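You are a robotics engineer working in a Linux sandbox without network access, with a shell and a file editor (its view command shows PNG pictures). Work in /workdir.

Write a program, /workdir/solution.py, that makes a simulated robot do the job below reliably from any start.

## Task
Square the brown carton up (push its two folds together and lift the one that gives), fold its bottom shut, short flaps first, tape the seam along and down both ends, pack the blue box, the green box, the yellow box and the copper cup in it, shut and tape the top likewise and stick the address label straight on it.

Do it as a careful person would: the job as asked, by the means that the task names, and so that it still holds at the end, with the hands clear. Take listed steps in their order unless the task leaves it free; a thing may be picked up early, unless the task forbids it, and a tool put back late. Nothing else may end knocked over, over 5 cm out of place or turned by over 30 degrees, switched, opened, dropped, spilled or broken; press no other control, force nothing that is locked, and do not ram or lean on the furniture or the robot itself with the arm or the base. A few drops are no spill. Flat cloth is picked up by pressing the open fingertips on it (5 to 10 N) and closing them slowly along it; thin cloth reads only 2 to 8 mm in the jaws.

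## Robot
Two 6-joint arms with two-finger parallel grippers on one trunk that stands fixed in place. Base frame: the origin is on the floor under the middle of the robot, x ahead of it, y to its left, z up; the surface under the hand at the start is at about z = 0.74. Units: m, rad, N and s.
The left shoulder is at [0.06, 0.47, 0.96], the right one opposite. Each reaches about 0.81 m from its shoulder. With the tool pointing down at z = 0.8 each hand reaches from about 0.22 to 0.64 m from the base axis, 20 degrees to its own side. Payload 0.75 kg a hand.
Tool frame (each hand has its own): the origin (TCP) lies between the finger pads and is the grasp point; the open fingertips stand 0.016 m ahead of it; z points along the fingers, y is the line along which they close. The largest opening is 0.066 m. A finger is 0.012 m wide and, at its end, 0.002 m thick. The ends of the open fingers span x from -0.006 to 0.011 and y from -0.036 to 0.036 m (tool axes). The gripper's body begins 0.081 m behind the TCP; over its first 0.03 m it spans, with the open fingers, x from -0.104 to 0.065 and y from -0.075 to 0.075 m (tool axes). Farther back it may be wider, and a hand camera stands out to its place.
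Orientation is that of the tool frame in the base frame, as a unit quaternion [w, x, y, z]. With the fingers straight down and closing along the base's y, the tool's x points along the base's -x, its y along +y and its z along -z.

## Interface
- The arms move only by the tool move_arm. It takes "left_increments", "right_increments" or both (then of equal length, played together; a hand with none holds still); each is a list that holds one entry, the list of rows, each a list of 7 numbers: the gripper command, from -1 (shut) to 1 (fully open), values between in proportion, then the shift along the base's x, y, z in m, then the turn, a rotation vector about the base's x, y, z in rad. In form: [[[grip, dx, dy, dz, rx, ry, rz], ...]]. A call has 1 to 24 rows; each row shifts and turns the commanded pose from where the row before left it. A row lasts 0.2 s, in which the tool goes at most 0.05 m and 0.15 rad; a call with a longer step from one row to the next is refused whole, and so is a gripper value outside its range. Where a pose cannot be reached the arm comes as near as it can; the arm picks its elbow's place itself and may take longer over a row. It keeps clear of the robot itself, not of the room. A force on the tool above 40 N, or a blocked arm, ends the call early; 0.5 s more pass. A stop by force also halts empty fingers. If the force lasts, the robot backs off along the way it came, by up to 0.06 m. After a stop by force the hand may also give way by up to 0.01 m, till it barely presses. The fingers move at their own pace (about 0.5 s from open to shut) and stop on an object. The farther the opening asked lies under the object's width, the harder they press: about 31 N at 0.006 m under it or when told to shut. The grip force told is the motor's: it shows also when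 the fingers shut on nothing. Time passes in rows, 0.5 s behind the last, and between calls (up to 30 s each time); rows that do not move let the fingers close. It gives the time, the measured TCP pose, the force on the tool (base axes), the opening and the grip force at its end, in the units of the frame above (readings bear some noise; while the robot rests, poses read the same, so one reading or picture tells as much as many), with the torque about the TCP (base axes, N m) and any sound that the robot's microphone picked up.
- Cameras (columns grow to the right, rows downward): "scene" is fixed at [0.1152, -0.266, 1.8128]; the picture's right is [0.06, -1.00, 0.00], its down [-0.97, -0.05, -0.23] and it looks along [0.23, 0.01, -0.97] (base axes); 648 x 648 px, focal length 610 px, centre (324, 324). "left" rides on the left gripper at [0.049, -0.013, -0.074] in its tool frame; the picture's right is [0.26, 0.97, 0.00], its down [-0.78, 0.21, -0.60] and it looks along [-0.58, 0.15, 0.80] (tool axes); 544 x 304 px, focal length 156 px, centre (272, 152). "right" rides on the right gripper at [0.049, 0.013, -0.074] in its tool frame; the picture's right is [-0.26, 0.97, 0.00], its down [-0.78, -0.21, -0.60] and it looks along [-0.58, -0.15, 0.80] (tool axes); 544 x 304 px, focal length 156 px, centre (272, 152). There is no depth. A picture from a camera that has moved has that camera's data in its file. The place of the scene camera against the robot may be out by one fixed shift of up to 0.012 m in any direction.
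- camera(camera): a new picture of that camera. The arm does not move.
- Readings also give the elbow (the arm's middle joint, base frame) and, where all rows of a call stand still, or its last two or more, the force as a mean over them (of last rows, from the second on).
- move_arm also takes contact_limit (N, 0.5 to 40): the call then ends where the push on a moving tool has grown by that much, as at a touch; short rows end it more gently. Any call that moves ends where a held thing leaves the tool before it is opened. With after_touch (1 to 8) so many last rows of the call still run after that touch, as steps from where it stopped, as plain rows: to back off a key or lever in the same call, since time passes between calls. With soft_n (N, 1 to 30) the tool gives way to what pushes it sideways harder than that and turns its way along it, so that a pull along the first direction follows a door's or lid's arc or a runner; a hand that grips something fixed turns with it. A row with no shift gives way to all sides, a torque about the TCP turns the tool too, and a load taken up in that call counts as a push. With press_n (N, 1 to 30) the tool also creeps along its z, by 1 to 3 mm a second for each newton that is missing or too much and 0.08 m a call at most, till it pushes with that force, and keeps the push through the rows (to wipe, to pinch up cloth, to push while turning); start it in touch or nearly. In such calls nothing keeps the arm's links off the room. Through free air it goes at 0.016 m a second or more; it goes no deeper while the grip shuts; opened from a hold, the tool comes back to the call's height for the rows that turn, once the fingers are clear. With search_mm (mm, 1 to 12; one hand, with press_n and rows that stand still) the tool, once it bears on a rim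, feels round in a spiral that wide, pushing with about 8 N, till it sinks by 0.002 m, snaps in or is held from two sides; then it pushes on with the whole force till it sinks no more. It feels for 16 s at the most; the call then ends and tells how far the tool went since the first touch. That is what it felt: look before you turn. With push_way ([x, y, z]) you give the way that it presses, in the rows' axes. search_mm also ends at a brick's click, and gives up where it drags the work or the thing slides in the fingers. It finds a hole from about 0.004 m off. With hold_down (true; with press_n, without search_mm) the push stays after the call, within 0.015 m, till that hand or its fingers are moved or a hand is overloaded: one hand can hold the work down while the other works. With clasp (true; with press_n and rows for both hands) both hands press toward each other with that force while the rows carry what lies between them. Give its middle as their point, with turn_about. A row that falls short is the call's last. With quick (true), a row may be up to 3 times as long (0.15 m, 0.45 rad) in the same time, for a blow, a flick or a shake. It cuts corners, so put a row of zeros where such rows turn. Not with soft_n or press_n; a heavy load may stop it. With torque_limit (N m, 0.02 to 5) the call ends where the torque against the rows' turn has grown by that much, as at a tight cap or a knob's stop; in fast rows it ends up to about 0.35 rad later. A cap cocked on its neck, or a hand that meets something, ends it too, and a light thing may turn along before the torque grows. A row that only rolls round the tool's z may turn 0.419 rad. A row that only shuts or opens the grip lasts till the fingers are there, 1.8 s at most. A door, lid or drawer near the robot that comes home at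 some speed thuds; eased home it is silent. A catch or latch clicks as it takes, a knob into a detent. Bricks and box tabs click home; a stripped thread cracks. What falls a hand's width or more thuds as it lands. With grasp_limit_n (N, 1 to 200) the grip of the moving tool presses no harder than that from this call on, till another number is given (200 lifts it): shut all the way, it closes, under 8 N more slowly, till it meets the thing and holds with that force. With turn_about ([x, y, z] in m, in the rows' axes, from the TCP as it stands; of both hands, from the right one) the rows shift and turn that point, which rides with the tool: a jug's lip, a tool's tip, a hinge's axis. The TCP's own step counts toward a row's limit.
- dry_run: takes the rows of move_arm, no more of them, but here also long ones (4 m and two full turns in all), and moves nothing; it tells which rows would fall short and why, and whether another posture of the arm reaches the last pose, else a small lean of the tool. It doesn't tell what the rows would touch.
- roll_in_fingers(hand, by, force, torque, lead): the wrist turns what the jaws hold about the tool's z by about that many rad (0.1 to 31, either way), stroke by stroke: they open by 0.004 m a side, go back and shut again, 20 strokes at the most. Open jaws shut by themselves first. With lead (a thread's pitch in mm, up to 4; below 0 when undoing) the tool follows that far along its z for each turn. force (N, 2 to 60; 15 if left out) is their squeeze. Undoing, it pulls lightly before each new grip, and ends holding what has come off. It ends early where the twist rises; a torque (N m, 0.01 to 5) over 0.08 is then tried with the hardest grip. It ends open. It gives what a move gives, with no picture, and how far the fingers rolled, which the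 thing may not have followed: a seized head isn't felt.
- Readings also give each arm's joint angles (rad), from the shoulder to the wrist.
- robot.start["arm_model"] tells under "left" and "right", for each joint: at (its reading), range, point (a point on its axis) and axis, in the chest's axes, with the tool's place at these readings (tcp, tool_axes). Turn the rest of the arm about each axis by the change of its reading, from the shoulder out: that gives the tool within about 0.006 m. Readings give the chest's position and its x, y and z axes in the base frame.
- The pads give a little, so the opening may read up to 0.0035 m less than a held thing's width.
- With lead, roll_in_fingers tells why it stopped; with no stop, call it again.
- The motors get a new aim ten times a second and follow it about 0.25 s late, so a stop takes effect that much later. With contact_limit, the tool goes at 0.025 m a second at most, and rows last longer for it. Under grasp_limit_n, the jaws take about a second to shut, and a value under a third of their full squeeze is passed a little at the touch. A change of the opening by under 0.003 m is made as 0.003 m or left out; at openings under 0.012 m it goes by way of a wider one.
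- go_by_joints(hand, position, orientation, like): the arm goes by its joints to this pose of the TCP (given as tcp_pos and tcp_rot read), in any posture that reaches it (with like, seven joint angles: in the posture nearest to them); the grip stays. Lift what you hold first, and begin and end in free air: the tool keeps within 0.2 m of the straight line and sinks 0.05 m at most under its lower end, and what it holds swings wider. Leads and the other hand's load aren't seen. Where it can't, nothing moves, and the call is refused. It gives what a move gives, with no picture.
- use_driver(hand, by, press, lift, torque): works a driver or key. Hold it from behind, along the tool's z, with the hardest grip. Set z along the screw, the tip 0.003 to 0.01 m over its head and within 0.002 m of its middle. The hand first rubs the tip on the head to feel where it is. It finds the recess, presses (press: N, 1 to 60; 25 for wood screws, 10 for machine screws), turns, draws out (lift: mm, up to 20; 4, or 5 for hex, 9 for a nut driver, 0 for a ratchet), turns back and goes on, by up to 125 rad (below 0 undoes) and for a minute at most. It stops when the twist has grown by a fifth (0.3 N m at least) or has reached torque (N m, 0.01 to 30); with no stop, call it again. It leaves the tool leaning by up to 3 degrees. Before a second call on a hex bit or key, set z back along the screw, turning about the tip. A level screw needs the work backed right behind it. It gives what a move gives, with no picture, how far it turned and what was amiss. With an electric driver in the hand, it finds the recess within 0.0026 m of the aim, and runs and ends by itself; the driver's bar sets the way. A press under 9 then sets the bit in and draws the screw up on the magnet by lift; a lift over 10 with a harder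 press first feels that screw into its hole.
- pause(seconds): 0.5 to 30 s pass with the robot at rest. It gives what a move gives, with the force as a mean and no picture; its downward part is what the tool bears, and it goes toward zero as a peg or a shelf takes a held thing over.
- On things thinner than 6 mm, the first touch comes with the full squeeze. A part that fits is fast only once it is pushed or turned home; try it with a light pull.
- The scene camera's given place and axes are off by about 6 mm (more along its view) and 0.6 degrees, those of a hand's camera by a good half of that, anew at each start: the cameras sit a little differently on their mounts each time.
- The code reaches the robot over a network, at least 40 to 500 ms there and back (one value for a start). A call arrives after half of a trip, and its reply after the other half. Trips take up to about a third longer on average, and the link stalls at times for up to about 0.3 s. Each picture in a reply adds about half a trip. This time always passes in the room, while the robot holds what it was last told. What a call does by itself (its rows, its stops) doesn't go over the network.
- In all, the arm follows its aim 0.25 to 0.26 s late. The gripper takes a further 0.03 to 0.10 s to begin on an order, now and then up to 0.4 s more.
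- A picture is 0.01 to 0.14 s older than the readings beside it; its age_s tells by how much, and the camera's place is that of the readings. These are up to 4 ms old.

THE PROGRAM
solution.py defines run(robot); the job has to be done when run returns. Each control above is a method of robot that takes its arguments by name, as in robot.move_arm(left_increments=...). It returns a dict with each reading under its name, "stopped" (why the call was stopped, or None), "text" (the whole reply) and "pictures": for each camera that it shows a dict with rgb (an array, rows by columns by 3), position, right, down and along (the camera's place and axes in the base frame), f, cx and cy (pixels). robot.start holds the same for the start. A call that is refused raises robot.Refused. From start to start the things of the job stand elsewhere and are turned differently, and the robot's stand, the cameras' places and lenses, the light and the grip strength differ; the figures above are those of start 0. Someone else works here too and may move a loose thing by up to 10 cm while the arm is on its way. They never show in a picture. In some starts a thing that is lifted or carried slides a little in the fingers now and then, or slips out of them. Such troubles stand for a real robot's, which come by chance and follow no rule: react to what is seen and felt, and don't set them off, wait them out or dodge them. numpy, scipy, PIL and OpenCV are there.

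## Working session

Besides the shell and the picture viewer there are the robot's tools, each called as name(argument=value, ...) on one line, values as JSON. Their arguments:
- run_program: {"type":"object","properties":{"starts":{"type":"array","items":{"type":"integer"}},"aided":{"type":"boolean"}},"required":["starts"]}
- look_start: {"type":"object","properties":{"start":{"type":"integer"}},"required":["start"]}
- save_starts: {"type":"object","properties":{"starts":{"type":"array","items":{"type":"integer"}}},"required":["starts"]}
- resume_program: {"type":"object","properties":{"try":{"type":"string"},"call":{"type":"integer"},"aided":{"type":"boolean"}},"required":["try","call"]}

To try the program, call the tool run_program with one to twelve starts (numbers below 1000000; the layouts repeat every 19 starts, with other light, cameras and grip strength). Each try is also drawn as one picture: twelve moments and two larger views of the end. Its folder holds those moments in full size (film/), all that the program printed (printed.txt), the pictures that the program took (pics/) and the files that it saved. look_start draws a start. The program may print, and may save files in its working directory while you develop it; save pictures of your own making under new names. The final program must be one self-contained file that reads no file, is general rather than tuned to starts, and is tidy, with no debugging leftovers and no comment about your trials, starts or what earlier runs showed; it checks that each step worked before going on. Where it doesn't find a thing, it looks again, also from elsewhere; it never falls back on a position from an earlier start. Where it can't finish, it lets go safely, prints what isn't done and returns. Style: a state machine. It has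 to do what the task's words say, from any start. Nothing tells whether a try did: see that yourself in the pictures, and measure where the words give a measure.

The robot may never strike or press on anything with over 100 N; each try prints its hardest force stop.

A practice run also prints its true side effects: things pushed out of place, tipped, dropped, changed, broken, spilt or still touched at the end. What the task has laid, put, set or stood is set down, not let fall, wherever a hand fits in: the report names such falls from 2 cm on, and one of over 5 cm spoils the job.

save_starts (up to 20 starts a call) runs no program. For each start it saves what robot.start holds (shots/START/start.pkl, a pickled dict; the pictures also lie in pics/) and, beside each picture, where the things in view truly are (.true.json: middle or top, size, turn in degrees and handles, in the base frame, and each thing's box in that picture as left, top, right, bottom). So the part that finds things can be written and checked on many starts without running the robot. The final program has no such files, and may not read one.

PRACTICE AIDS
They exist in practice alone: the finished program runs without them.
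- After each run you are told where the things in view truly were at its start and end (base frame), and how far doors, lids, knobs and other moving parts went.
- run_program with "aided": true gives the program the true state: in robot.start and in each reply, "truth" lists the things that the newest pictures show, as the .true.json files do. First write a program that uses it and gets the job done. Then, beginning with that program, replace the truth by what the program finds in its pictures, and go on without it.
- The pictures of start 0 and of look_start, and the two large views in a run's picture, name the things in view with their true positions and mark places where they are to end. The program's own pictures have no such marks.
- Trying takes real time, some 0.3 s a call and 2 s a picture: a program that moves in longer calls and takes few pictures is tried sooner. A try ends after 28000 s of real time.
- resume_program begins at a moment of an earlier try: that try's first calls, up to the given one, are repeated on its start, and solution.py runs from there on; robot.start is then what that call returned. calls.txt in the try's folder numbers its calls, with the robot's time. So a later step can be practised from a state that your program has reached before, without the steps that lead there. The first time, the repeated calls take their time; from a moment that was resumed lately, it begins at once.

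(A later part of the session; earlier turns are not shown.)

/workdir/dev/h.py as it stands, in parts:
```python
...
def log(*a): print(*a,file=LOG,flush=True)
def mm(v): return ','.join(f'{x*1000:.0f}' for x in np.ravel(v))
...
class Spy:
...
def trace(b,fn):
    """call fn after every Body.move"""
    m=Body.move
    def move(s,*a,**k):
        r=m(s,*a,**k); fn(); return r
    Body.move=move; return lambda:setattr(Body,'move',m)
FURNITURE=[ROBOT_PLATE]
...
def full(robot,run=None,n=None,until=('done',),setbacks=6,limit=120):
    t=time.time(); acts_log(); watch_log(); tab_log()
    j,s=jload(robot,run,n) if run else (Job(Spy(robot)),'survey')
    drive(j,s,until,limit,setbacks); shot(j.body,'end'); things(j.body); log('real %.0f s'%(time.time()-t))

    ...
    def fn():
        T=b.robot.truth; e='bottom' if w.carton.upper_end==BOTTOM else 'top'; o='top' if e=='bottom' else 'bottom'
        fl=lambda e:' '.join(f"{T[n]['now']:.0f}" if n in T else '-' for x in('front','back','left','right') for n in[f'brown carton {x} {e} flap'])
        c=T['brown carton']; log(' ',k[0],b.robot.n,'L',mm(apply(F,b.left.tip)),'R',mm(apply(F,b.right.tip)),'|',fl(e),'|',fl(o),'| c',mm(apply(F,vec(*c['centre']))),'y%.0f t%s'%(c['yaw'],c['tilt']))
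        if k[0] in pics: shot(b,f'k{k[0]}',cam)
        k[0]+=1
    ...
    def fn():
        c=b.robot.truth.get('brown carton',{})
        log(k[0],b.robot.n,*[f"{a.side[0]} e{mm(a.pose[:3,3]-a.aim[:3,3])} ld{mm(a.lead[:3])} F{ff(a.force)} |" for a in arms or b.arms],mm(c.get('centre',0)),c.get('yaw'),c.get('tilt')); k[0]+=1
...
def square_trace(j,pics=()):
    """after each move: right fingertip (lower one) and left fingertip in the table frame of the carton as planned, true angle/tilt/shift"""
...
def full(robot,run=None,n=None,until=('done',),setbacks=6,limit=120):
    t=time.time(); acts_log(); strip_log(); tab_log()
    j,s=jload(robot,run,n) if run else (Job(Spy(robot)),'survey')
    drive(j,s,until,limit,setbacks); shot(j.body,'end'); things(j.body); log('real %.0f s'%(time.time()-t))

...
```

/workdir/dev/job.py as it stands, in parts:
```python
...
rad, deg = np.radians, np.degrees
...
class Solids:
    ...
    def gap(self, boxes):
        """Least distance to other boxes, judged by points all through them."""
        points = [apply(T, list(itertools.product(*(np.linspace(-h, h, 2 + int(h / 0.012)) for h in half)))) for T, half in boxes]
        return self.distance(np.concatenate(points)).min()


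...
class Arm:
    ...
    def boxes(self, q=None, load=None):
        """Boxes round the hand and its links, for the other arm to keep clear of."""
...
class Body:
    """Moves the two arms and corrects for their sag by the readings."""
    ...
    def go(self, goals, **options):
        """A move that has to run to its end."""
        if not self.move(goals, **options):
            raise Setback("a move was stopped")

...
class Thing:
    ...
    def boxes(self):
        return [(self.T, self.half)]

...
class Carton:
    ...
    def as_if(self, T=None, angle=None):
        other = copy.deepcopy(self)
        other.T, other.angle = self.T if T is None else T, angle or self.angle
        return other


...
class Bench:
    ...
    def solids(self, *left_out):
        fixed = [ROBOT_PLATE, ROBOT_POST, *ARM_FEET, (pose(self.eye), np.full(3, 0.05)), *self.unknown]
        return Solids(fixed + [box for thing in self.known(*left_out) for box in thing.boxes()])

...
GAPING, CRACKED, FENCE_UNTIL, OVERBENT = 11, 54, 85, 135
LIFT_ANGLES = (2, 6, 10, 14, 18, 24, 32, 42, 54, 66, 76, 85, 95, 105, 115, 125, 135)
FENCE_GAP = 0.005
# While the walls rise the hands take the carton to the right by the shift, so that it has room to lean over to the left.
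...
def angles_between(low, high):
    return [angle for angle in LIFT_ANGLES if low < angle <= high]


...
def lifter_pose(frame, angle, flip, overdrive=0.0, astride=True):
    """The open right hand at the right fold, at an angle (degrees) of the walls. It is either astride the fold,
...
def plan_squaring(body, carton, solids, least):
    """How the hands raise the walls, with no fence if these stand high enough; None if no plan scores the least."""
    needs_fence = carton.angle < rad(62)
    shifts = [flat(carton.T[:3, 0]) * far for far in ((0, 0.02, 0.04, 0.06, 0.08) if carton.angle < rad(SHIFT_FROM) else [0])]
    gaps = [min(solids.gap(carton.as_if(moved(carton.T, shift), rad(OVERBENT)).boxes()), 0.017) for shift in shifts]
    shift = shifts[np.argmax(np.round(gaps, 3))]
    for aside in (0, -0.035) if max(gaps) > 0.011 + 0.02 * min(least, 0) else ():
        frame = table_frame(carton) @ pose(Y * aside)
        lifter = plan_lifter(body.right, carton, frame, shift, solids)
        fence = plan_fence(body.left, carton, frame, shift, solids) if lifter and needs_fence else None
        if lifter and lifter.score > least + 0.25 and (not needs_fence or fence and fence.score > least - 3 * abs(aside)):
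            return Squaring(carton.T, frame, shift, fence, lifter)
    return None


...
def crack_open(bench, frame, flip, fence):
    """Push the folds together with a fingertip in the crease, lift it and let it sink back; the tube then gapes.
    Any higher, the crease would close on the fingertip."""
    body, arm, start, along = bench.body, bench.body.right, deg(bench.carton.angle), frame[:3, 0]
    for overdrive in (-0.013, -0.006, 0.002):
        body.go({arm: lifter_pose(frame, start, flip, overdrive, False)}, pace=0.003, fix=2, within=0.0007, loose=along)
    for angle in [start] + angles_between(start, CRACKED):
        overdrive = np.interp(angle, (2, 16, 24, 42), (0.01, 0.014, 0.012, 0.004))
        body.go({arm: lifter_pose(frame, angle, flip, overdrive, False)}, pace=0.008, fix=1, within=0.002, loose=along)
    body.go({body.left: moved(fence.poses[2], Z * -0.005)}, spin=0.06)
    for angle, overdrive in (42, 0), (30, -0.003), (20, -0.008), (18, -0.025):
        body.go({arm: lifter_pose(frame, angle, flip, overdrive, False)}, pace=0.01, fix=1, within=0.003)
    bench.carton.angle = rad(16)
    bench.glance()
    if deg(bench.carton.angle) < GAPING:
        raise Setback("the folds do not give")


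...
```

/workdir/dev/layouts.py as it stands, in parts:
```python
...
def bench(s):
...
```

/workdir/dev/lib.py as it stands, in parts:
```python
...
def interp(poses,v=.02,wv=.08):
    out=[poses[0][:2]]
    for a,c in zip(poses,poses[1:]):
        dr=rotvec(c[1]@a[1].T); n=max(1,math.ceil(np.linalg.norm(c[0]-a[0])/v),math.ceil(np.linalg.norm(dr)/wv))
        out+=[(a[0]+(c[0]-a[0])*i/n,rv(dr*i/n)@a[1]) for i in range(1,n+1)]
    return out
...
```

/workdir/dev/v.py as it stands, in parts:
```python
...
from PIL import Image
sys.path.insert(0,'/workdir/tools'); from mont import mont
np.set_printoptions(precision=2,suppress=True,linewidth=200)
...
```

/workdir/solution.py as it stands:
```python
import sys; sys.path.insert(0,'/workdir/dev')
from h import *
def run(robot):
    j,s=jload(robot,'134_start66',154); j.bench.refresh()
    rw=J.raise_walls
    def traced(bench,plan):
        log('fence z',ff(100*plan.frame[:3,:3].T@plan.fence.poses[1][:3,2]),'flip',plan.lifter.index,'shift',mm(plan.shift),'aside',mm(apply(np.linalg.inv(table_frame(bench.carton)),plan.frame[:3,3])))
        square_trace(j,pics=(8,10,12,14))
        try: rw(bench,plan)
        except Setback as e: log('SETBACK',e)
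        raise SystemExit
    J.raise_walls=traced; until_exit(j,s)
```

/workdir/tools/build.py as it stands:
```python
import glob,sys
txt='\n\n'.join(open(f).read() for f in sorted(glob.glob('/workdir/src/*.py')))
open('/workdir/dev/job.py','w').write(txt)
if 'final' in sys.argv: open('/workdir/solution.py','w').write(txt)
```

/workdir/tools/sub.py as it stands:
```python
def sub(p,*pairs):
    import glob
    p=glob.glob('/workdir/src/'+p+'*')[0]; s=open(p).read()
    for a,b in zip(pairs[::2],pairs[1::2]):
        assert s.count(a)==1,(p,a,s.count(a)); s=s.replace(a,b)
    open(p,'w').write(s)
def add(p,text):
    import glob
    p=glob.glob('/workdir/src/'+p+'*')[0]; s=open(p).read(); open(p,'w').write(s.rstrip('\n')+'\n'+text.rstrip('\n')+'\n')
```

View /workdir/view/a.png

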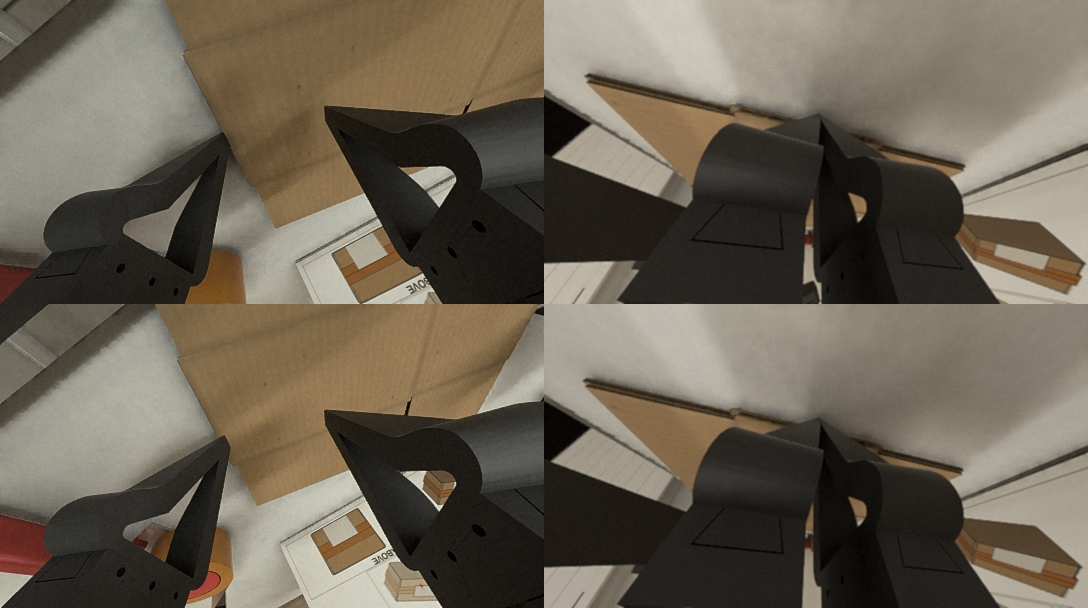

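```bash
cd /workdir && python3 - <<'EOF'
import sys; sys.path.insert(0,'/workdir/tools')
from sub import *
sub('58','''    for angle in [start] + angles_between(start, CRACKED):
        overdrive = np.interp(angle, (2, 16, 24, 42), (0.01, 0.014, 0.012, 0.004))
        body.go({arm: lifter_pose(frame, angle, flip, overdrive, False)}, pace=0.008, fix=1, within=0.002, loose=along)
''','''    body.press(arm, -along, CRACKING_FORCE, wait=6)
    for angle in np.repeat(angles_between(start, 14), 2):
        body.press(arm, -along, CRACKING_FORCE, [lifter_pose(frame, angle, flip, 0, False)], wait=0)
    for angle in angles_between(14, CRACKED):
        overdrive = np.interp(angle, (18, 42), (0, -0.01))
        body.go({arm: lifter_pose(frame, angle, flip, overdrive, False)}, pace=0.008, fix=1, within=0.002, loose=along)
''','FENCE_GAP = 0.005','FENCE_GAP, CRACKING_FORCE = 0.005, 14')
EOF
python3 tools/build.py; python3 - <<'EOF'
s=open('/workdir/dev/h.py').read()
s=s.replace("""    Body.move=move; return lambda:setattr(Body,'move',m)""","""    p=Body.press
    def press(s,*a,**k):
        r=p(s,*a,**k); fn(); return r
    Body.press=press; Body.move=move; return lambda:setattr(Body,'move',m)""")
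open('/workdir/dev/h.py','w').write(s)
EOF
sed -i 's/pics=(8,10,12,14)/pics=()/' solution.py
```

```text
(no output)
```

resume_program(try="134_start66", call=154, aided=true)

```text
start 66: the program ran to its end; ended at 280 s after 52 calls; force stops 0; side effects: none; picture: runs/143_start66/film.png
truly, at the start (base frame, m): brown carton middle [0.333, -0.102, 0.742], turned -105.0 degrees; blue box middle [0.419, 0.099, 0.756], turned 110.0 degrees; brown carton inside top [0.29, -0.091, 0.818], turned -105.0 degrees; green box middle [0.287, 0.105, 0.754], turned -121.0 degrees; yellow box middle [0.427, 0.227, 0.752], turned 97.0 degrees; copper cup middle [0.31, 0.212, 0.761], turned -137.0 degrees; address label middle [0.541, 0.191, 0.815], turned -101.0 degrees; brown carton left wall middle [0.342, -0.068, 0.748], turned to 2.0 degrees (shut 90.0, open 0.0); label feeder middle [0.566, 0.186, 0.777], turned -101.0 degrees; brown carton back wall middle [0.295, -0.247, 0.751], turned to 178.0 degrees (shut 90.0, open 0.0); brown carton left top flap middle [0.424, -0.089, 0.748], turned to 0.0 degrees (shut 90.0, open 0.0); brown carton left bottom flap middle [0.26, -0.047, 0.748], turned to 0.0 degrees (shut 90.0, open 0.0); brown carton front top flap middle [0.419, -0.124, 0.742], turned to 0.0 degrees (shut 90.0, open 0.0); brown carton front bottom flap middle [0.247, -0.08, 0.742], turned to 0.0 degrees (shut 90.0, open 0.0); brown carton back top flap middle [0.381, -0.269, 0.751], turned to 0.0 degrees (shut 90.0, open 0.0); brown carton back bottom flap middle [0.209, -0.225, 0.751], turned to 0.0 degrees (shut 90.0, open 0.0)
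truly, at the end (base frame, m): blue box middle [0.431, 0.351, 0.756], turned 90.0 degrees; brown carton inside top [0.295, -0.088, 0.818], turned -105.0 degrees; green box middle [0.337, 0.329, 0.754], turned 179.0 degrees; yellow box middle [0.427, 0.227, 0.752], turned 97.0 degrees; copper cup middle [0.31, 0.212, 0.761], turned -137.0 degrees; address label middle [0.541, 0.191, 0.815], turned -101.0 degrees; brown carton left wall middle [0.347, -0.065, 0.748], turned to 2.0 degrees (shut 90.0, open 0.0); brown carton back wall middle [0.301, -0.244, 0.751], turned to 178.0 degrees (shut 90.0, open 0.0); brown carton left bottom flap middle [0.265, -0.044, 0.749], turned to -0.9 degrees (shut 90.0, open 0.0); brown carton left top flap middle [0.429, -0.087, 0.748], turned to 0.0 degrees (shut 90.0, open 0.0); brown carton back bottom flap middle [0.215, -0.222, 0.751], turned to -0.4 degrees (shut 90.0, open 0.0); brown carton back top flap middle [0.387, -0.267, 0.751], turned to 0.1 degrees (shut 90.0, open 0.0); brown carton front bottom flap middle [0.252, -0.077, 0.743], turned to 1.2 degrees (shut 90.0, open 0.0); brown carton front top flap middle [0.424, -0.122, 0.742], turned to 0.0 degrees (shut 90.0, open 0.0); red tape gun middle [0.369, -0.511, 0.769], turned 7.0 degrees; label feeder middle [0.566, 0.186, 0.777], turned -101.0 degrees
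truly, parts that move: brown carton left wall turns from 90 (shut) to 0 (open) degrees: 2 at the start, 2 to 10.5 on the way, 2 at the end; brown carton back wall turns from 90 (shut) to 0 (open) degrees: 178 at the start, 169.5 to 178 on the way, 178 at the end; brown carton left top flap turns from 90 (shut) to 0 (open) degrees: 0 at the start, 0 to 0 on the way, 0 at the end; brown carton left bottom flap turns from 90 (shut) to 0 (open) degrees: 0 at the start, -0.9 to 0 on the way, -0.9 at the end; brown carton front top flap turns from 90 (shut) to 0 (open) degrees: 0 at the start, 0 to 0 on the way, 0 at the end; brown carton front bottom flap turns from 90 (shut) to 0 (open) degrees: 0 at the start, 0 to 1.3 on the way, 1.2 at the end; brown carton back top flap turns from 90 (shut) to 0 (open) degrees: 0 at the start, 0 to 0.1 on the way, 0.1 at the end; brown carton back bottom flap turns from 90 (shut) to 0 (open) degrees: 0 at the start, -0.4 to 8.3 on the way, -0.4 at the end
```

```bash
cd /workdir && cat runs/143_start66/log.txt | cut -c1-110 | sed -n '9,34p;$p'
```

```text
7 184 R 366,-0,8 F 5,-4,4 | L -10,-1,2 F -3,-6,8 | a 2 c 0,0,0 y-105 t0
8 185 R 359,-1,7 F 19,-4,10 | L -15,4,2 F -6,-2,10 | a 2 c 0,0,0 y-105 t0
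9 186 R 358,-7,8 F 14,1,-6 | L -15,4,2 F -7,-3,11 | a 2 c 0,0,0 y-105 t0
10 187 R 353,-2,17 F 17,0,-6 | L -20,8,2 F -10,-1,12 | a 6 c 0,0,0 y-105 t0
11 188 R 351,2,29 F 18,-1,-8 | L -21,8,2 F -11,-1,11 | a 10 c 0,0,0 y-105 t0
12 189 R 350,2,29 F 20,4,-6 | L -21,9,2 F -14,-5,14 | a 10 c 0,0,0 y-105 t0
13 190 R 349,1,37 F 17,2,-14 | L -23,9,2 F -13,-4,12 | a 8 c 0,0,0 y-105 t0
14 191 R 349,1,39 F 20,6,-14 | L -23,9,2 F -15,-4,12 | a 7 c 0,0,0 y-105 t0
15 193 R 342,2,56 F 4,-3,2 | L -12,1,2 F -2,-2,6 | a 2 c 0,0,0 y-105 t0
16 194 R 341,0,63 F 1,-0,-8 | L -12,1,2 F -2,-1,7 | a 2 c 0,0,0 y-105 t0
17 195 R 335,1,81 F 1,1,-6 | L -12,2,2 F -1,-2,6 | a 2 c 0,0,0 y-105 t0
18 196 R 323,1,103 F 1,0,-6 | L -12,2,2 F -1,-1,7 | a 2 c 0,0,0 y-105 t0
19 198 R 299,1,124 F -2,2,-6 | L -12,2,2 F -2,-2,7 | a 2 c 0,0,0 y-105 t0
20 199 R 299,1,125 F -1,3,-5 | L -8,2,4 F 1,1,4 | a 2 c 0,0,0 y-105 t0
21 201 R 327,1,103 F -3,2,-0 | L -8,2,4 F 1,2,6 | a 2 c 0,0,0 y-105 t0
22 202 R 349,0,81 F -0,1,5 | L -8,2,4 F 2,1,5 | a 2 c 0,0,0 y-105 t0
23 203 R 364,1,56 F -1,1,4 | L -8,2,4 F 1,1,6 | a 2 c 0,0,0 y-105 t0
24 205 R 384,-1,48 F -5,4,-4 | L -9,2,4 F 1,0,6 | a 2 c 0,0,0 y-105 t0
SETBACK the folds do not give
SETBACK the folds do not give
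```

```bash
cd /workdir && python3 - <<'EOF'
import sys; sys.path.insert(0,'/workdir/tools')
from sub import *
sub('58','''    for angle in angles_between(14, CRACKED):
        overdrive = np.interp(angle, (18, 42), (0, -0.01))
''','''    given_way = (lifter_pose(frame, 14, flip, 0, False) - arm.aim)[:3, 3] @ along
    for angle in angles_between(14, CRACKED):
        overdrive = given_way - np.interp(angle, (14, 24, 42), (0, 0.005, 0.018))
''','0.005, 14','0.005, 13',
'''    shift = shifts[np.argmax(np.round(gaps, 3))]
    for aside in (0, -0.035) if max(gaps) > 0.011 + 0.02 * min(least, 0) else ():
''','''    shift = shifts[np.argmax(np.round(gaps, 3))]
    rising = [box for angle in (14, 24, 42) if rad(angle) > carton.angle for box in carton.as_if(angle=rad(angle)).boxes()]
    if max(gaps) < 0.011 + 0.02 * min(least, 0) or rising and solids.gap(rising) < 0.006:
        return None
    for aside in (0, -0.035):
''')
EOF
python3 tools/build.py; cat > solution.py <<'EOF'
import sys; sys.path.insert(0,'/workdir/dev')
from h import *
def run(robot):
    rw=J.raise_walls
    def traced(bench,plan):
        log('shift',mm(plan.shift)); W.bench=bench; W.body=bench.body
        undo=square_trace(W)
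        try: rw(bench,plan)
        finally: undo()
    class W: pass
    J.raise_walls=traced; full(robot,'134_start66',154,until=('fold_short',),setbacks=1)
EOF
python3 - <<'EOF'
s=open('/workdir/dev/h.py').read()
s=s.replace("return lambda:setattr(Body,'move',m)","return lambda:(setattr(Body,'move',m),setattr(Body,'press',p))")
open('/workdir/dev/h.py','w').write(s)
EOF
```

```text
(no output)
```

resume_program(try="134_start66", call=154, aided=true)

```text
start 66: the program ran to its end; ended at 431 s after 149 calls; force stops 0; side effects: none; picture: runs/144_start66/film.png
truly, at the start (base frame, m): brown carton middle [0.333, -0.102, 0.742], turned -105.0 degrees; blue box middle [0.419, 0.099, 0.756], turned 110.0 degrees; brown carton inside top [0.29, -0.091, 0.818], turned -105.0 degrees; green box middle [0.287, 0.105, 0.754], turned -121.0 degrees; yellow box middle [0.427, 0.227, 0.752], turned 97.0 degrees; copper cup middle [0.31, 0.212, 0.761], turned -137.0 degrees; address label middle [0.541, 0.191, 0.815], turned -101.0 degrees; brown carton left wall middle [0.342, -0.068, 0.748], turned to 2.0 degrees (shut 90.0, open 0.0); label feeder middle [0.566, 0.186, 0.777], turned -101.0 degrees; brown carton back wall middle [0.295, -0.247, 0.751], turned to 178.0 degrees (shut 90.0, open 0.0); brown carton left top flap middle [0.424, -0.089, 0.748], turned to 0.0 degrees (shut 90.0, open 0.0); brown carton left bottom flap middle [0.26, -0.047, 0.748], turned to 0.0 degrees (shut 90.0, open 0.0); brown carton front top flap middle [0.419, -0.124, 0.742], turned to 0.0 degrees (shut 90.0, open 0.0); brown carton front bottom flap middle [0.247, -0.08, 0.742], turned to 0.0 degrees (shut 90.0, open 0.0); brown carton back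 top flap middle [0.381, -0.269, 0.751], turned to 0.0 degrees (shut 90.0, open 0.0); brown carton back bottom flap middle [0.209, -0.225, 0.751], turned to 0.0 degrees (shut 90.0, open 0.0)
truly, at the end (base frame, m): blue box middle [0.431, 0.351, 0.756], turned 90.0 degrees; green box middle [0.337, 0.329, 0.754], turned 179.0 degrees; yellow box middle [0.427, 0.227, 0.752], turned 97.0 degrees; copper cup middle [0.31, 0.212, 0.761], turned -137.0 degrees; address label middle [0.541, 0.191, 0.815], turned -101.0 degrees; red tape gun middle [0.369, -0.511, 0.769], turned 7.0 degrees
truly, parts that move: brown carton left wall turns from 90 (shut) to 0 (open) degrees: 2 at the start, 2 to 135 on the way, 92.9 at the end; brown carton back wall turns from 90 (shut) to 0 (open) degrees: 178 at the start, 45 to 178 on the way, 87.1 at the end; brown carton left top flap turns from 90 (shut) to 0 (open) degrees: 0 at the start, 0 to 0 on the way, 0 at the end; brown carton left bottom flap turns from 90 (shut) to 0 (open) degrees: 0 at the start, 0 to 0 on the way, 0 at the end; brown carton front top flap turns from 90 (shut) to 0 (open) degrees: 0 at the start, 0 to 0.3 on the way, 0.3 at the end; brown carton front bottom flap turns from 90 (shut) to 0 (open) degrees: 0 at the start, 0 to 0.1 on the way, 0.1 at the end; brown carton back top flap turns from 90 (shut) to 0 (open) degrees: 0 at the start, 0 to 0 on the way, 0 at the end; brown carton back bottom flap turns from 90 (shut) to 0 (open) degrees: 0 at the start, 0 to 0 on the way, 0 at the end
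```

```bash
cd /workdir && cat runs/144_start66/log.txt | cut -c1-150 | sed 's/ c 0,0,0//; s/ y-[0-9]* t/ t/' | awk 'NR<10 || NR>16'
```

```text
154 square
    158 seen C(335,-105) y-105 r90 a2/2 s0,0,0,0 l0,0,0,0 [] err cart(2,-3;0)
  > 158 slide right carton
172 square
    176 seen C(362,-103) y-105 r90 a2/2 s0,0,0,0 l0,0,0,0 [] err cart(29,-1;-0)
  > 176 slide right carton
190 square
    194 seen C(362,-104) y-105 r90 a2/2 s0,0,0,0 l0,0,0,0 [] err cart(29,-2;0)
  > 194 slide right carton
3 229 R 381,0,68 F 0,2,4 | L -10,-1,2 F -5,-6,11 | a 2 t0
4 233 R 380,-1,12 F 1,-0,2 | L -10,-1,2 F -5,-6,12 | a 2 t0
5 236 R 378,-2,7 F 2,-6,1 | L -10,-1,2 F -5,-6,12 | a 2 t0
6 237 R 372,0,8 F 3,-5,3 | L -10,-1,2 F -4,-6,12 | a 2 t0
7 240 R 365,0,7 F 4,3,0 | L -10,-0,2 F -4,-6,11 | a 2 t0
8 241 R 362,-2,8 F 16,-5,3 | L -12,2,2 F -8,-6,14 | a 2 t0
9 242 R 361,-5,9 F 12,2,-6 | L -13,3,2 F -8,-5,16 | a 2 t0
10 243 R 358,-1,17 F 13,-1,-7 | L -16,5,2 F -10,-5,15 | a 6 t0
11 244 R 356,2,30 F 16,-1,-7 | L -16,6,2 F -9,-4,12 | a 10 t0
12 245 R 355,2,30 F 17,3,-4 | L -16,6,2 F -10,-4,15 | a 11 t0
13 246 R 353,1,39 F 14,1,-6 | L -17,7,2 F -9,-3,12 | a 14 t0
14 247 R 353,-1,40 F 17,-3,-3 | L -17,6,2 F -10,-4,14 | a 15 t0
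15 249 R 350,-0,51 F 10,-1,-6 | L -17,6,2 F -9,-4,12 | a 19 t0
16 251 R 344,2,67 F 7,4,-2 | L -17,6,2 F -9,-4,12 | a 26 t0
17 252 R 340,0,83 F 6,1,-6 | L -17,6,2 F -10,-3,13 | a 27 t0
18 254 R 330,2,106 F 3,3,-4 | L -17,6,2 F -8,-3,13 | a 32 t0
19 255 R 307,0,125 F 5,-0,-6 | L -17,6,2 F -9,-3,13 | a 47 t0
20 256 R 306,1,126 F 3,0,-5 | L -13,9,4 F -4,0,10 | a 50 t0
21 258 R 327,1,102 F 1,0,3 | L -13,9,4 F -2,2,10 | a 40 t0
22 260 R 349,-1,78 F -1,1,5 | L -10,6,4 F -1,1,9 | a 16 t0
23 261 R 364,-1,56 F -1,2,5 | L -10,6,4 F -1,0,8 | a 16 t0
24 262 R 382,-0,49 F -1,2,4 | L -10,6,4 F -0,-0,9 | a 16 t0
25 264 R 365,-0,29 F -2,1,5 | L -10,6,4 F -0,1,10 | a 16 c -5,43,2 t1
26 266 R 348,-1,29 F 5,-7,2 | L -11,7,4 F -2,1,10 | a 19 c -6,43,2 t1
27 268 R 349,-3,31 F 2,-0,-7 | L -11,7,4 F -1,0,9 | a 19 c -4,41,1 t1
28 270 R 341,2,51 F -0,4,-2 | L -11,7,4 F -2,1,10 | a 26 c -5,42,0 t0
29 271 R 335,2,65 F 2,-1,-6 | L -11,7,4 F -2,1,9 | a 31 c -5,42,0 t0
30 272 R 321,1,81 F 3,0,-7 | L -11,7,4 F -2,1,9 | a 41 c -4,42,0 t0
31 274 R 299,1,102 F 2,1,-8 | L -11,7,4 F -1,1,9 | a 52 c -4,42,1 t0
32 276 R 269,1,122 F 0,2,2 | L -11,7,4 F -2,1,9 | a 65 c -3,42,2 t1
33 278 R 249,3,130 F 10,-6,5 | L -12,7,4 F -4,1,11 | a 74 c -3,43,2 t1
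34 280 R 228,1,132 F 8,-2,6 | L -13,8,4 F -4,1,10 | a 85 c -3,42,1 t1
35 281 R 223,1,129 F 3,-1,17 | L -13,8,4 F -3,-0,10 | a 88 c -3,42,0 t0
36 282 R 223,1,129 F 1,0,16 | L -73,-6,54 F 4,6,-5 | a 88 c -3,42,0 t0
37 286 R 222,1,129 F 4,-2,14 | L -523,-281,361 F -3,5,4 | a 88 c -3,42,0 t0
38 288 R 131,-4,89 F 8,-5,3 | L -522,-282,360 F -3,3,2 | a 135 c -5,42,0 t0
39 291 R 149,1,107 F -3,3,-5 | L -521,-283,360 F -1,2,-1 | a 124 c -4,44,0 t0
40 293 R 167,1,125 F -8,5,-2 | L -521,-283,360 F -1,2,-0 | a 110 c -10,45,0 t0
41 294 R 189,1,134 F -7,6,-2 | L -521,-283,360 F -1,0,-1 | a 100 c -10,45,0 t0
42 295 R 211,2,140 F -7,6,-2 | L -521,-283,360 F -1,1,0 | a 93 c -10,45,0 t0
43 297 R 236,-2,138 F -7,7,-2 | L -521,-283,360 F -1,1,0 | a 93 c -10,45,0 t0
44 298 R 256,-2,202 F 0,1,-5 | L -521,-283,360 F -2,1,-0 | a 93 c -10,45,0 t0
298 square
    302 seen C(381,-102) y-99 r90 a93/93 s0,0,0,0 l0,-0,-0,0 [] err cart(2,-2;-0)
302 END fold_short cart(2,-2;-0) labe(2,-1;1) tape(2,-3;1) gree(3,-3;1) yell(2,-1;-0) blue(5,-1;-0) copp(1,-1;-27) leaf(6,-3;-2)
303  address(541,191,815)y-101t0 blue(431,351,756)y90t0 copper(310,212,761)y-137t0 green(337,329,754)y179t0 yellow(427,227,752)y97t0
real 121 s
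```

```bash
cd /workdir && ls && wc -l src/*.py && cat solution.py | head -20 && sed -n 1,200p dev/h.py
```

```text
dev
pics
runs
shots
solution.py
src
start0
tools
view
    13 src/00_head.py
   126 src/10_geometry.py
   230 src/20_arm.py
   184 src/30_body.py
   243 src/40_things.py
   210 src/45_seeing.py
   257 src/50_bench.py
   224 src/55_items.py
   173 src/58_squaring.py
   222 src/60_turning.py
    87 src/62_flaps.py
   312 src/65_taping.py
    78 src/70_packing.py
   112 src/80_label.py
   207 src/90_job.py
  2678 total
import sys; sys.path.insert(0,'/workdir/dev')
from h import *
def run(robot):
    rw=J.raise_walls
    def traced(bench,plan):
        log('shift',mm(plan.shift)); W.bench=bench; W.body=bench.body
        undo=square_trace(W)
        try: rw(bench,plan)
        finally: undo()
    class W: pass
    J.raise_walls=traced; full(robot,'134_start66',154,until=('fold_short',),setbacks=1)
from job import *
import job as J, pickle, time
from PIL import Image
np.set_printoptions(precision=4,suppress=True,linewidth=200)
LOG=open('log.txt','w')
def log(*a): print(*a,file=LOG,flush=True)
def mm(v): return ','.join(f'{x*1000:.0f}' for x in np.ravel(v))
def ff(v): return ','.join(f'{x:.0f}' for x in v)
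class Spy:
    def __init__(s,robot,n=0): s.r=robot; s.n=n; s.truth={}; s.start=robot.start; s.Refused=robot.Refused; s.take(robot.start)
    def take(s,r):
        for t in r.get('truth') or []: s.truth[t['name']]=t
    def __getattr__(s,name):
        def f(**k):
            try: r=getattr(s.r,name)(**k)
            except s.Refused as e: log('  refused',s.n,name,str(e)[:90]); raise
            s.n+=1; s.take(r); s.last=r
            if r.get('stopped') or 'out of reach' in r['text']: log('  !',s.n,name,(r.get('stopped') or '')[:90],[l[:170] for l in r['text'].split('\n') if 'out of reach' in l])
            if 'heard' in r['text']: log('   ',s.n,[l for l in r['text'].split('\n') if 'heard' in l])
            return r
        return f
def shot(b,name=None,cam='scene'):
    b.robot.truth={k:v for k,v in b.robot.truth.items() if not k.startswith('brown')}
    r=b.call('camera',camera=cam); P=r['pictures'][cam]
    if name: Image.fromarray(P['rgb']).save(f'p_{name}.png'); pickle.dump(dict(P=P,truth=r.get('truth'),q={a.side:a.read_joints for a in b.arms},w={a.side:a.width for a in b.arms}),open(f'p_{name}.pkl','wb'))
    return P
def cent(b,tag=''):
    log(b.robot.n,tag,' '.join(f"{''.join(w[0] if w!='back' else 'k' for w in n.split()[2:]) or 'c'}({mm(t['centre'])})"+(f"={t['now']:.0f}" if 'now' in t else f"y{t['yaw']:.0f}t{t['tilt']}") for n,t in sorted(b.robot.truth.items()) if 'carton' in n and 'centre' in t))
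def things(b,tag=''):
    log(b.robot.n,tag,' '.join(f"{n.split()[0]}({mm(t['centre'])})y{t['yaw']:.0f}t{t['tilt']}" for n,t in sorted(b.robot.truth.items()) if n.split()[0] in('blue','green','yellow','copper','address')))
def st(b,a,tag=''): log(b.robot.n,tag,a.side[0],'p',mm(a.pose[:3,3]),'e',mm(a.pose[:3,3]-a.aim[:3,3]),'lead',mm(a.lead[:3]),'F',ff(a.force),'w',mm([a.width]))
def ck(b,name,**extra):
    r=b.robot; b.robot=None; pickle.dump((b,r.n,r.truth,extra),open(f'ck_{name}.pkl','wb')); b.robot=r; log('CK',name,r.n)
def load(robot,f):
    b,n,truth,extra=pickle.load(open('/workdir/runs/'+f,'rb')); b.robot=Spy(robot,n); b.robot.truth=truth; return b,extra
def tbox(b,*names):
    return [(planar(*t['centre'][:2],rad(t['yaw']),t['centre'][2]),np.array(t['size'])/2) for n,t in b.robot.truth.items() if n in names]
ITEMS=('blue box','green box','yellow box','copper cup')
def true_carton(b,T):
    """shift/turn the expected pose T onto the truth (front wall or other walls)"""
    Tt=b.robot.truth; W={k:vec(*Tt['brown carton '+k+' wall']['centre']) for k in('left','right','back') if 'brown carton '+k+' wall' in Tt}
    if 'brown carton' in Tt: W['front']=vec(*Tt['brown carton']['centre']); yaw=rad(Tt['brown carton']['yaw'])
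    else: yaw=bearing(W['right']-W['left'])
    T=planar(0,0,wrap(yaw-bearing(T[:3,0]),math.pi),0)@T; out=[]
    for k,c in W.items():
        offs=[s*T[:3,0]*.112 for s in(1,-1)] if k in('left','right') else [s*T[:3,1]*.0765 for s in(1,-1)]
        out.append([c-o for o in offs])
    best=min(itertools.product(*out),key=lambda cs:np.std(cs,0).sum()); T[:3,3]=np.mean(best,0); return T
def trace(b,fn):
    """call fn after every Body.move"""
    m=Body.move
    def move(s,*a,**k):
        r=m(s,*a,**k); fn(); return r
    p=Body.press
    def press(s,*a,**k):
        r=p(s,*a,**k); fn(); return r
    Body.press=press; Body.move=move; return lambda:(setattr(Body,'move',m),setattr(Body,'press',p))
FURNITURE=[ROBOT_PLATE]
def terr(w):
    Tt=w.body.robot.truth; out=[]
    for t in w.known():
        n={'carton':'brown carton','tape gun':'red tape gun'}.get(t.name,t.name)
        if n not in Tt: continue
        T=t.T@t.wall(True,-1) if t is w.carton else t.T@pose(X*.0965) if n=='leaflet' else t.T
        out.append(f"{t.name[:4]}({mm(T[:2,3]-Tt[n]['centre'][:2])};{deg(wrap(bearing(t.T[:3,0])-rad(Tt[n]['yaw']+(90 if n in('label feeder','leaflet') else 0)),math.pi)):.0f})")
    return ' '.join(out)
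def save(w,name,**extra):
    b=w.body; r=b.robot; b.robot=None; pickle.dump((w,r.n,r.truth,extra),open(f'ck_{name}.pkl','wb')); b.robot=r; log('CK',name,r.n)
def restore(robot,f):
    w,n,truth,extra=pickle.load(open('/workdir/runs/'+f,'rb')); w.body.robot=Spy(robot,n); w.body.robot.truth=truth; return w,extra
def overlay(w,view,name,things=None,scale=2):
    from v import draw
    Image.fromarray(draw(view,things or w.known(),scale)).save(f'p_{name}.png')

import traceback
def jsave(j,name,state):
    b=j.body; r=b.robot; b.robot=None; pickle.dump((j,r.n,r.truth,state),open(f'ck_{name}.pkl','wb')); b.robot=r
def jload(robot,run,n):
    import glob
    j,n,truth,state=pickle.load(open(glob.glob(f'/workdir/runs/{run}*/ck_{n}.pkl')[0],'rb')); j.body.robot=Spy(robot,n); j.body.robot.truth=truth; patch(j); return j,state
def status(j):
    w=j.bench; C=w.carton; Tt=j.body.robot.truth
    if C.T is None: return ''
    a=[t['now'] for n,t in Tt.items() if n.startswith('brown') and n.endswith('wall') and 'now' in t]
    fl=lambda d:','.join(f'{deg(v):.0f}' for v in d.values())
    tf=' '.join(''.join(x[0] if x!='back' else 'k' for x in n.split()[2:4])+f"{t['now']:.0f}" for n,t in sorted(Tt.items()) if n.startswith('brown') and n.endswith('flap') and abs(t.get('now',0))>4)
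    return f"C({mm(C.T[:2,3])}) y{deg(bearing(C.T[:3,0])):.0f} r{deg(math.atan2(C.T[2,1],C.T[2,2])):.0f} a{deg(C.angle):.0f}/{a and round(a[0])} s{fl(C.short)} l{fl(C.long)} [{tf}] err {terr(w).split()[0]}"
def drive(j,state,until,limit=14,setbacks=3,pics=False):
    w=j.bench; ref=Bench.refresh
    def refresh(s,*a,**k):
        try: v=ref(s,*a,**k)
        finally: log('   ',j.body.robot.n,'seen',status(j))
        if pics: overlay(w,v,str(j.body.robot.n))
        return v
    Bench.refresh=refresh; lk=Bench.look; last=[]
    def look(s,*a,**k):
        v=lk(s,*a,**k); last[:]=last[-1:]+[(v,{t.name:t.T for t in s.all},copy.deepcopy(vars(s.carton)))]; return v
    Bench.look=look
    for k in range(limit):
        n=j.body.robot.n; jsave(j,n,state)
        if state in until or not state: break
        log(n,state); t0=time.process_time()
        try: state=getattr(j,state)()
        except Setback as e:
            log('  SETBACK',j.body.robot.n,e,[f.name for f in traceback.extract_tb(e.__traceback__)][1:]); jsave(j,f'sb{j.body.robot.n}',last); last and overlay(w,last[-1][0],f'sv{j.body.robot.n}',scale=1); shot(j.body,f'sb{j.body.robot.n}'); setbacks-=1
            if setbacks<=0: break
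            try: state=j.recover(state)
            except Setback as e: log('  recover failed',e)
        except Exception: log(traceback.format_exc()[-900:]); break
    n=j.body.robot.n; jsave(j,n,state); log(n,'END',state,terr(w)); Bench.refresh=ref; Bench.look=lk
def walls(b,tag=''):
    T=b.robot.truth; out=[]
    for n,k in(('brown carton','f'),('brown carton left wall','l'),('brown carton right wall','r'),('brown carton back wall','k')):
        if n in T: out.append(f"{k}({mm(T[n]['centre'])})"+(f"={T[n]['now']:.0f}" if 'now' in T[n] else f"y{T[n]['yaw']:.0f}t{T[n]['tilt']}"))
    log(b.robot.n,tag,' '.join(out))
def watch_log():
    wg=J.watch_gun
    def watch(bench,*g):
        h=wg(bench,*g); a=bench.body.right; t=bench.body.robot.truth.get('red tape gun'); T=a.pose@h; G=np.linalg.inv(bench.carton.seam_frame)@T
        log('   gun',bench.body.robot.n,'swing %.0f'%deg(swing_of(h)),'rv',ff(deg(turn_of(h[:3,:3]@gun_in_hand(swing_of(h))[:3,:3].T))),'roller',mm(apply(G,ROLLER)),'pv',mm(apply(np.linalg.inv(h),GUN_PIVOT)[::2]),'err',mm(T[:3,3]-t['centre']) if t else None,'w',mm([a.width]))
        return h
    J.watch_gun=watch

def patch(j):
    for k,v in dict(strips=0,steps_done=1).items(): vars(j).setdefault(k,v)
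    for a in j.body.arms: vars(a).setdefault('held',None)
    vars(j.bench).setdefault('label',Thing("label",2*LABEL_HALF,WHITE))

def tab_log():
    ts=J.tape_shows
    def shows(view,carton,line):
        r=ts(view,carton,line); k=len([f for f in __import__('os').listdir('.') if f.startswith('p_tab')]); log('   tape',k,view.camera.name,''.join('#' if x else '.' for x in r))
        if view.camera.arm:
            P=np.array([[(line[0][0],a,-d) for a in np.arange(-.08,.08,.001)] for d in np.arange(-.01,.11,.001)])
            im=(sample(view.rgb,view.project(apply(carton.seam_frame,P)))*330).clip(0,255).astype(np.uint8); im[10::10,:6]=255; Image.fromarray(im).save(f'p_tab{k}.png')
        return r
    J.tape_shows=shows

def acts_log():
    import os
    def wrapf(n):
        f=getattr(J,n)
        def g(bench,*a,**k):
            log('  >',bench.body.robot.n,n,*[getattr(x,'name',None) or x.side for x in a if isinstance(x,(Arm,Thing,Carton))]); return f(bench,*a,**k)
        setattr(J,n,g)
    for n in 'slide raise_walls pinch_and_lead clasp_and_lead take true_up'.split(): wrapf(n)
def full(robot,run=None,n=None,until=('done',),setbacks=6,limit=120):
    t=time.time(); acts_log(); watch_log(); tab_log()
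    j,s=jload(robot,run,n) if run else (Job(Spy(robot)),'survey')
    drive(j,s,until,limit,setbacks); shot(j.body,'end'); things(j.body); log('real %.0f s'%(time.time()-t))

def flap_trace(j,pics=(),cam='scene'):
    w=j.bench; b=j.body; F=np.linalg.inv(w.carton.seam_frame); k=[0]
    def fn():
        T=b.robot.truth; e='bottom' if w.carton.upper_end==BOTTOM else 'top'; o='top' if e=='bottom' else 'bottom'
        fl=lambda e:' '.join(f"{T[n]['now']:.0f}" if n in T else '-' for x in('front','back','left','right') for n in[f'brown carton {x} {e} flap'])
        c=T['brown carton']; log(' ',k[0],b.robot.n,'L',mm(apply(F,b.left.tip)),'R',mm(apply(F,b.right.tip)),'|',fl(e),'|',fl(o),'| c',mm(apply(F,vec(*c['centre']))),'y%.0f t%s'%(c['yaw'],c['tilt']))
        if k[0] in pics: shot(b,f'k{k[0]}',cam)
        k[0]+=1
    return trace(b,fn),fn

def arm_trace(j,arms=None):
    b=j.body; k=[0]
    def fn():
        c=b.robot.truth.get('brown carton',{})
        log(k[0],b.robot.n,*[f"{a.side[0]} e{mm(a.pose[:3,3]-a.aim[:3,3])} ld{mm(a.lead[:3])} F{ff(a.force)} |" for a in arms or b.arms],mm(c.get('centre',0)),c.get('yaw'),c.get('tilt')); k[0]+=1
    return trace(b,fn),fn

def gun_state(j,tag=''):
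    w=j.bench; a=j.body.right; w.glance(); h=J.watch_gun(w); G=np.linalg.inv(w.carton.seam_frame)@a.pose@h; d=G[:3,0]
    log(j.body.robot.n,tag,'roller',mm(apply(G,ROLLER)),'lean %.0f'%deg(math.atan2(d[0],-d[2])),'sw %.0f'%deg(swing_of(h)),'F',ff(w.carton.seam_frame[:3,:3].T@a.force),'C',mm(w.carton.T[:2,3]),'%.0f'%deg(bearing(w.carton.T[:3,0])))

def square_trace(j,pics=()):
    """after each move: right fingertip (lower one) and left fingertip in the table frame of the carton as planned, true angle/tilt/shift"""
    w=j.bench; b=j.body; F=np.linalg.inv(table_frame(w.carton)); k=[0]; c0=vec(*b.robot.truth['brown carton']['centre'])
    def fn():
        T=b.robot.truth; c=T['brown carton']; r=b.right; tips=[apply(F@r.pose,FINGERTIP+Y*s*r.width/2) for s in(1,-1)]; low=min(tips,key=lambda p:p[2])
        a=[t['now'] for n,t in T.items() if n.endswith('left wall') and 'now' in t]
        log(k[0],b.robot.n,'R',mm(low),'F',ff(F[:3,:3]@r.force),'| L',mm(apply(F,b.left.tip)),'F',ff(F[:3,:3]@b.left.force),'| a',a and round(a[0]),'c',mm(F[:3,:3]@(vec(*c['centre'])-c0)),'y%.0f t%s'%(c['yaw'],c['tilt']))
        if k[0] in pics: shot(b,f'k{k[0]}'); shot(b,f'r{k[0]}','right'); shot(b,f'l{k[0]}','left')
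        k[0]+=1
    return trace(b,fn)

def roller_state(j,look=True):
    w=j.bench; a=j.body.right; h=WG(w) if look else w.gun.hold; G=np.linalg.inv(w.carton.seam_frame)@a.pose@h; d=G[:3,0]; ax=-G[:3,2]
    return '(%s) ln%.0f tl%.0f yw%.0f sw%.0f'%(mm(apply(G,ROLLER)),deg(math.atan2(d[0],-d[2])),deg(math.asin(ax[2])),deg(math.atan2(-ax[0],ax[1])),deg(swing_of(h)))
WG=J.watch_gun
def heard(b):
    h,b.heard=b.heard,[]; return ''.join(x[0] for x in h) or '-'

def pick(robot,*cands):
    """the (run, call) among the candidates whose clock matches this resume"""
    import glob
    def t(c):
        for l in open(glob.glob(f'/workdir/runs/{c[0]}*/calls.txt')[0]):
            p=l.split()
            if p and p[0].rstrip(':.')==str(c[1]): return float(re.findall(r'[\d.]+',l)[1])
    return min(cands,key=lambda c:abs(t(c)-robot.start['clock']))

def patch(j):
```

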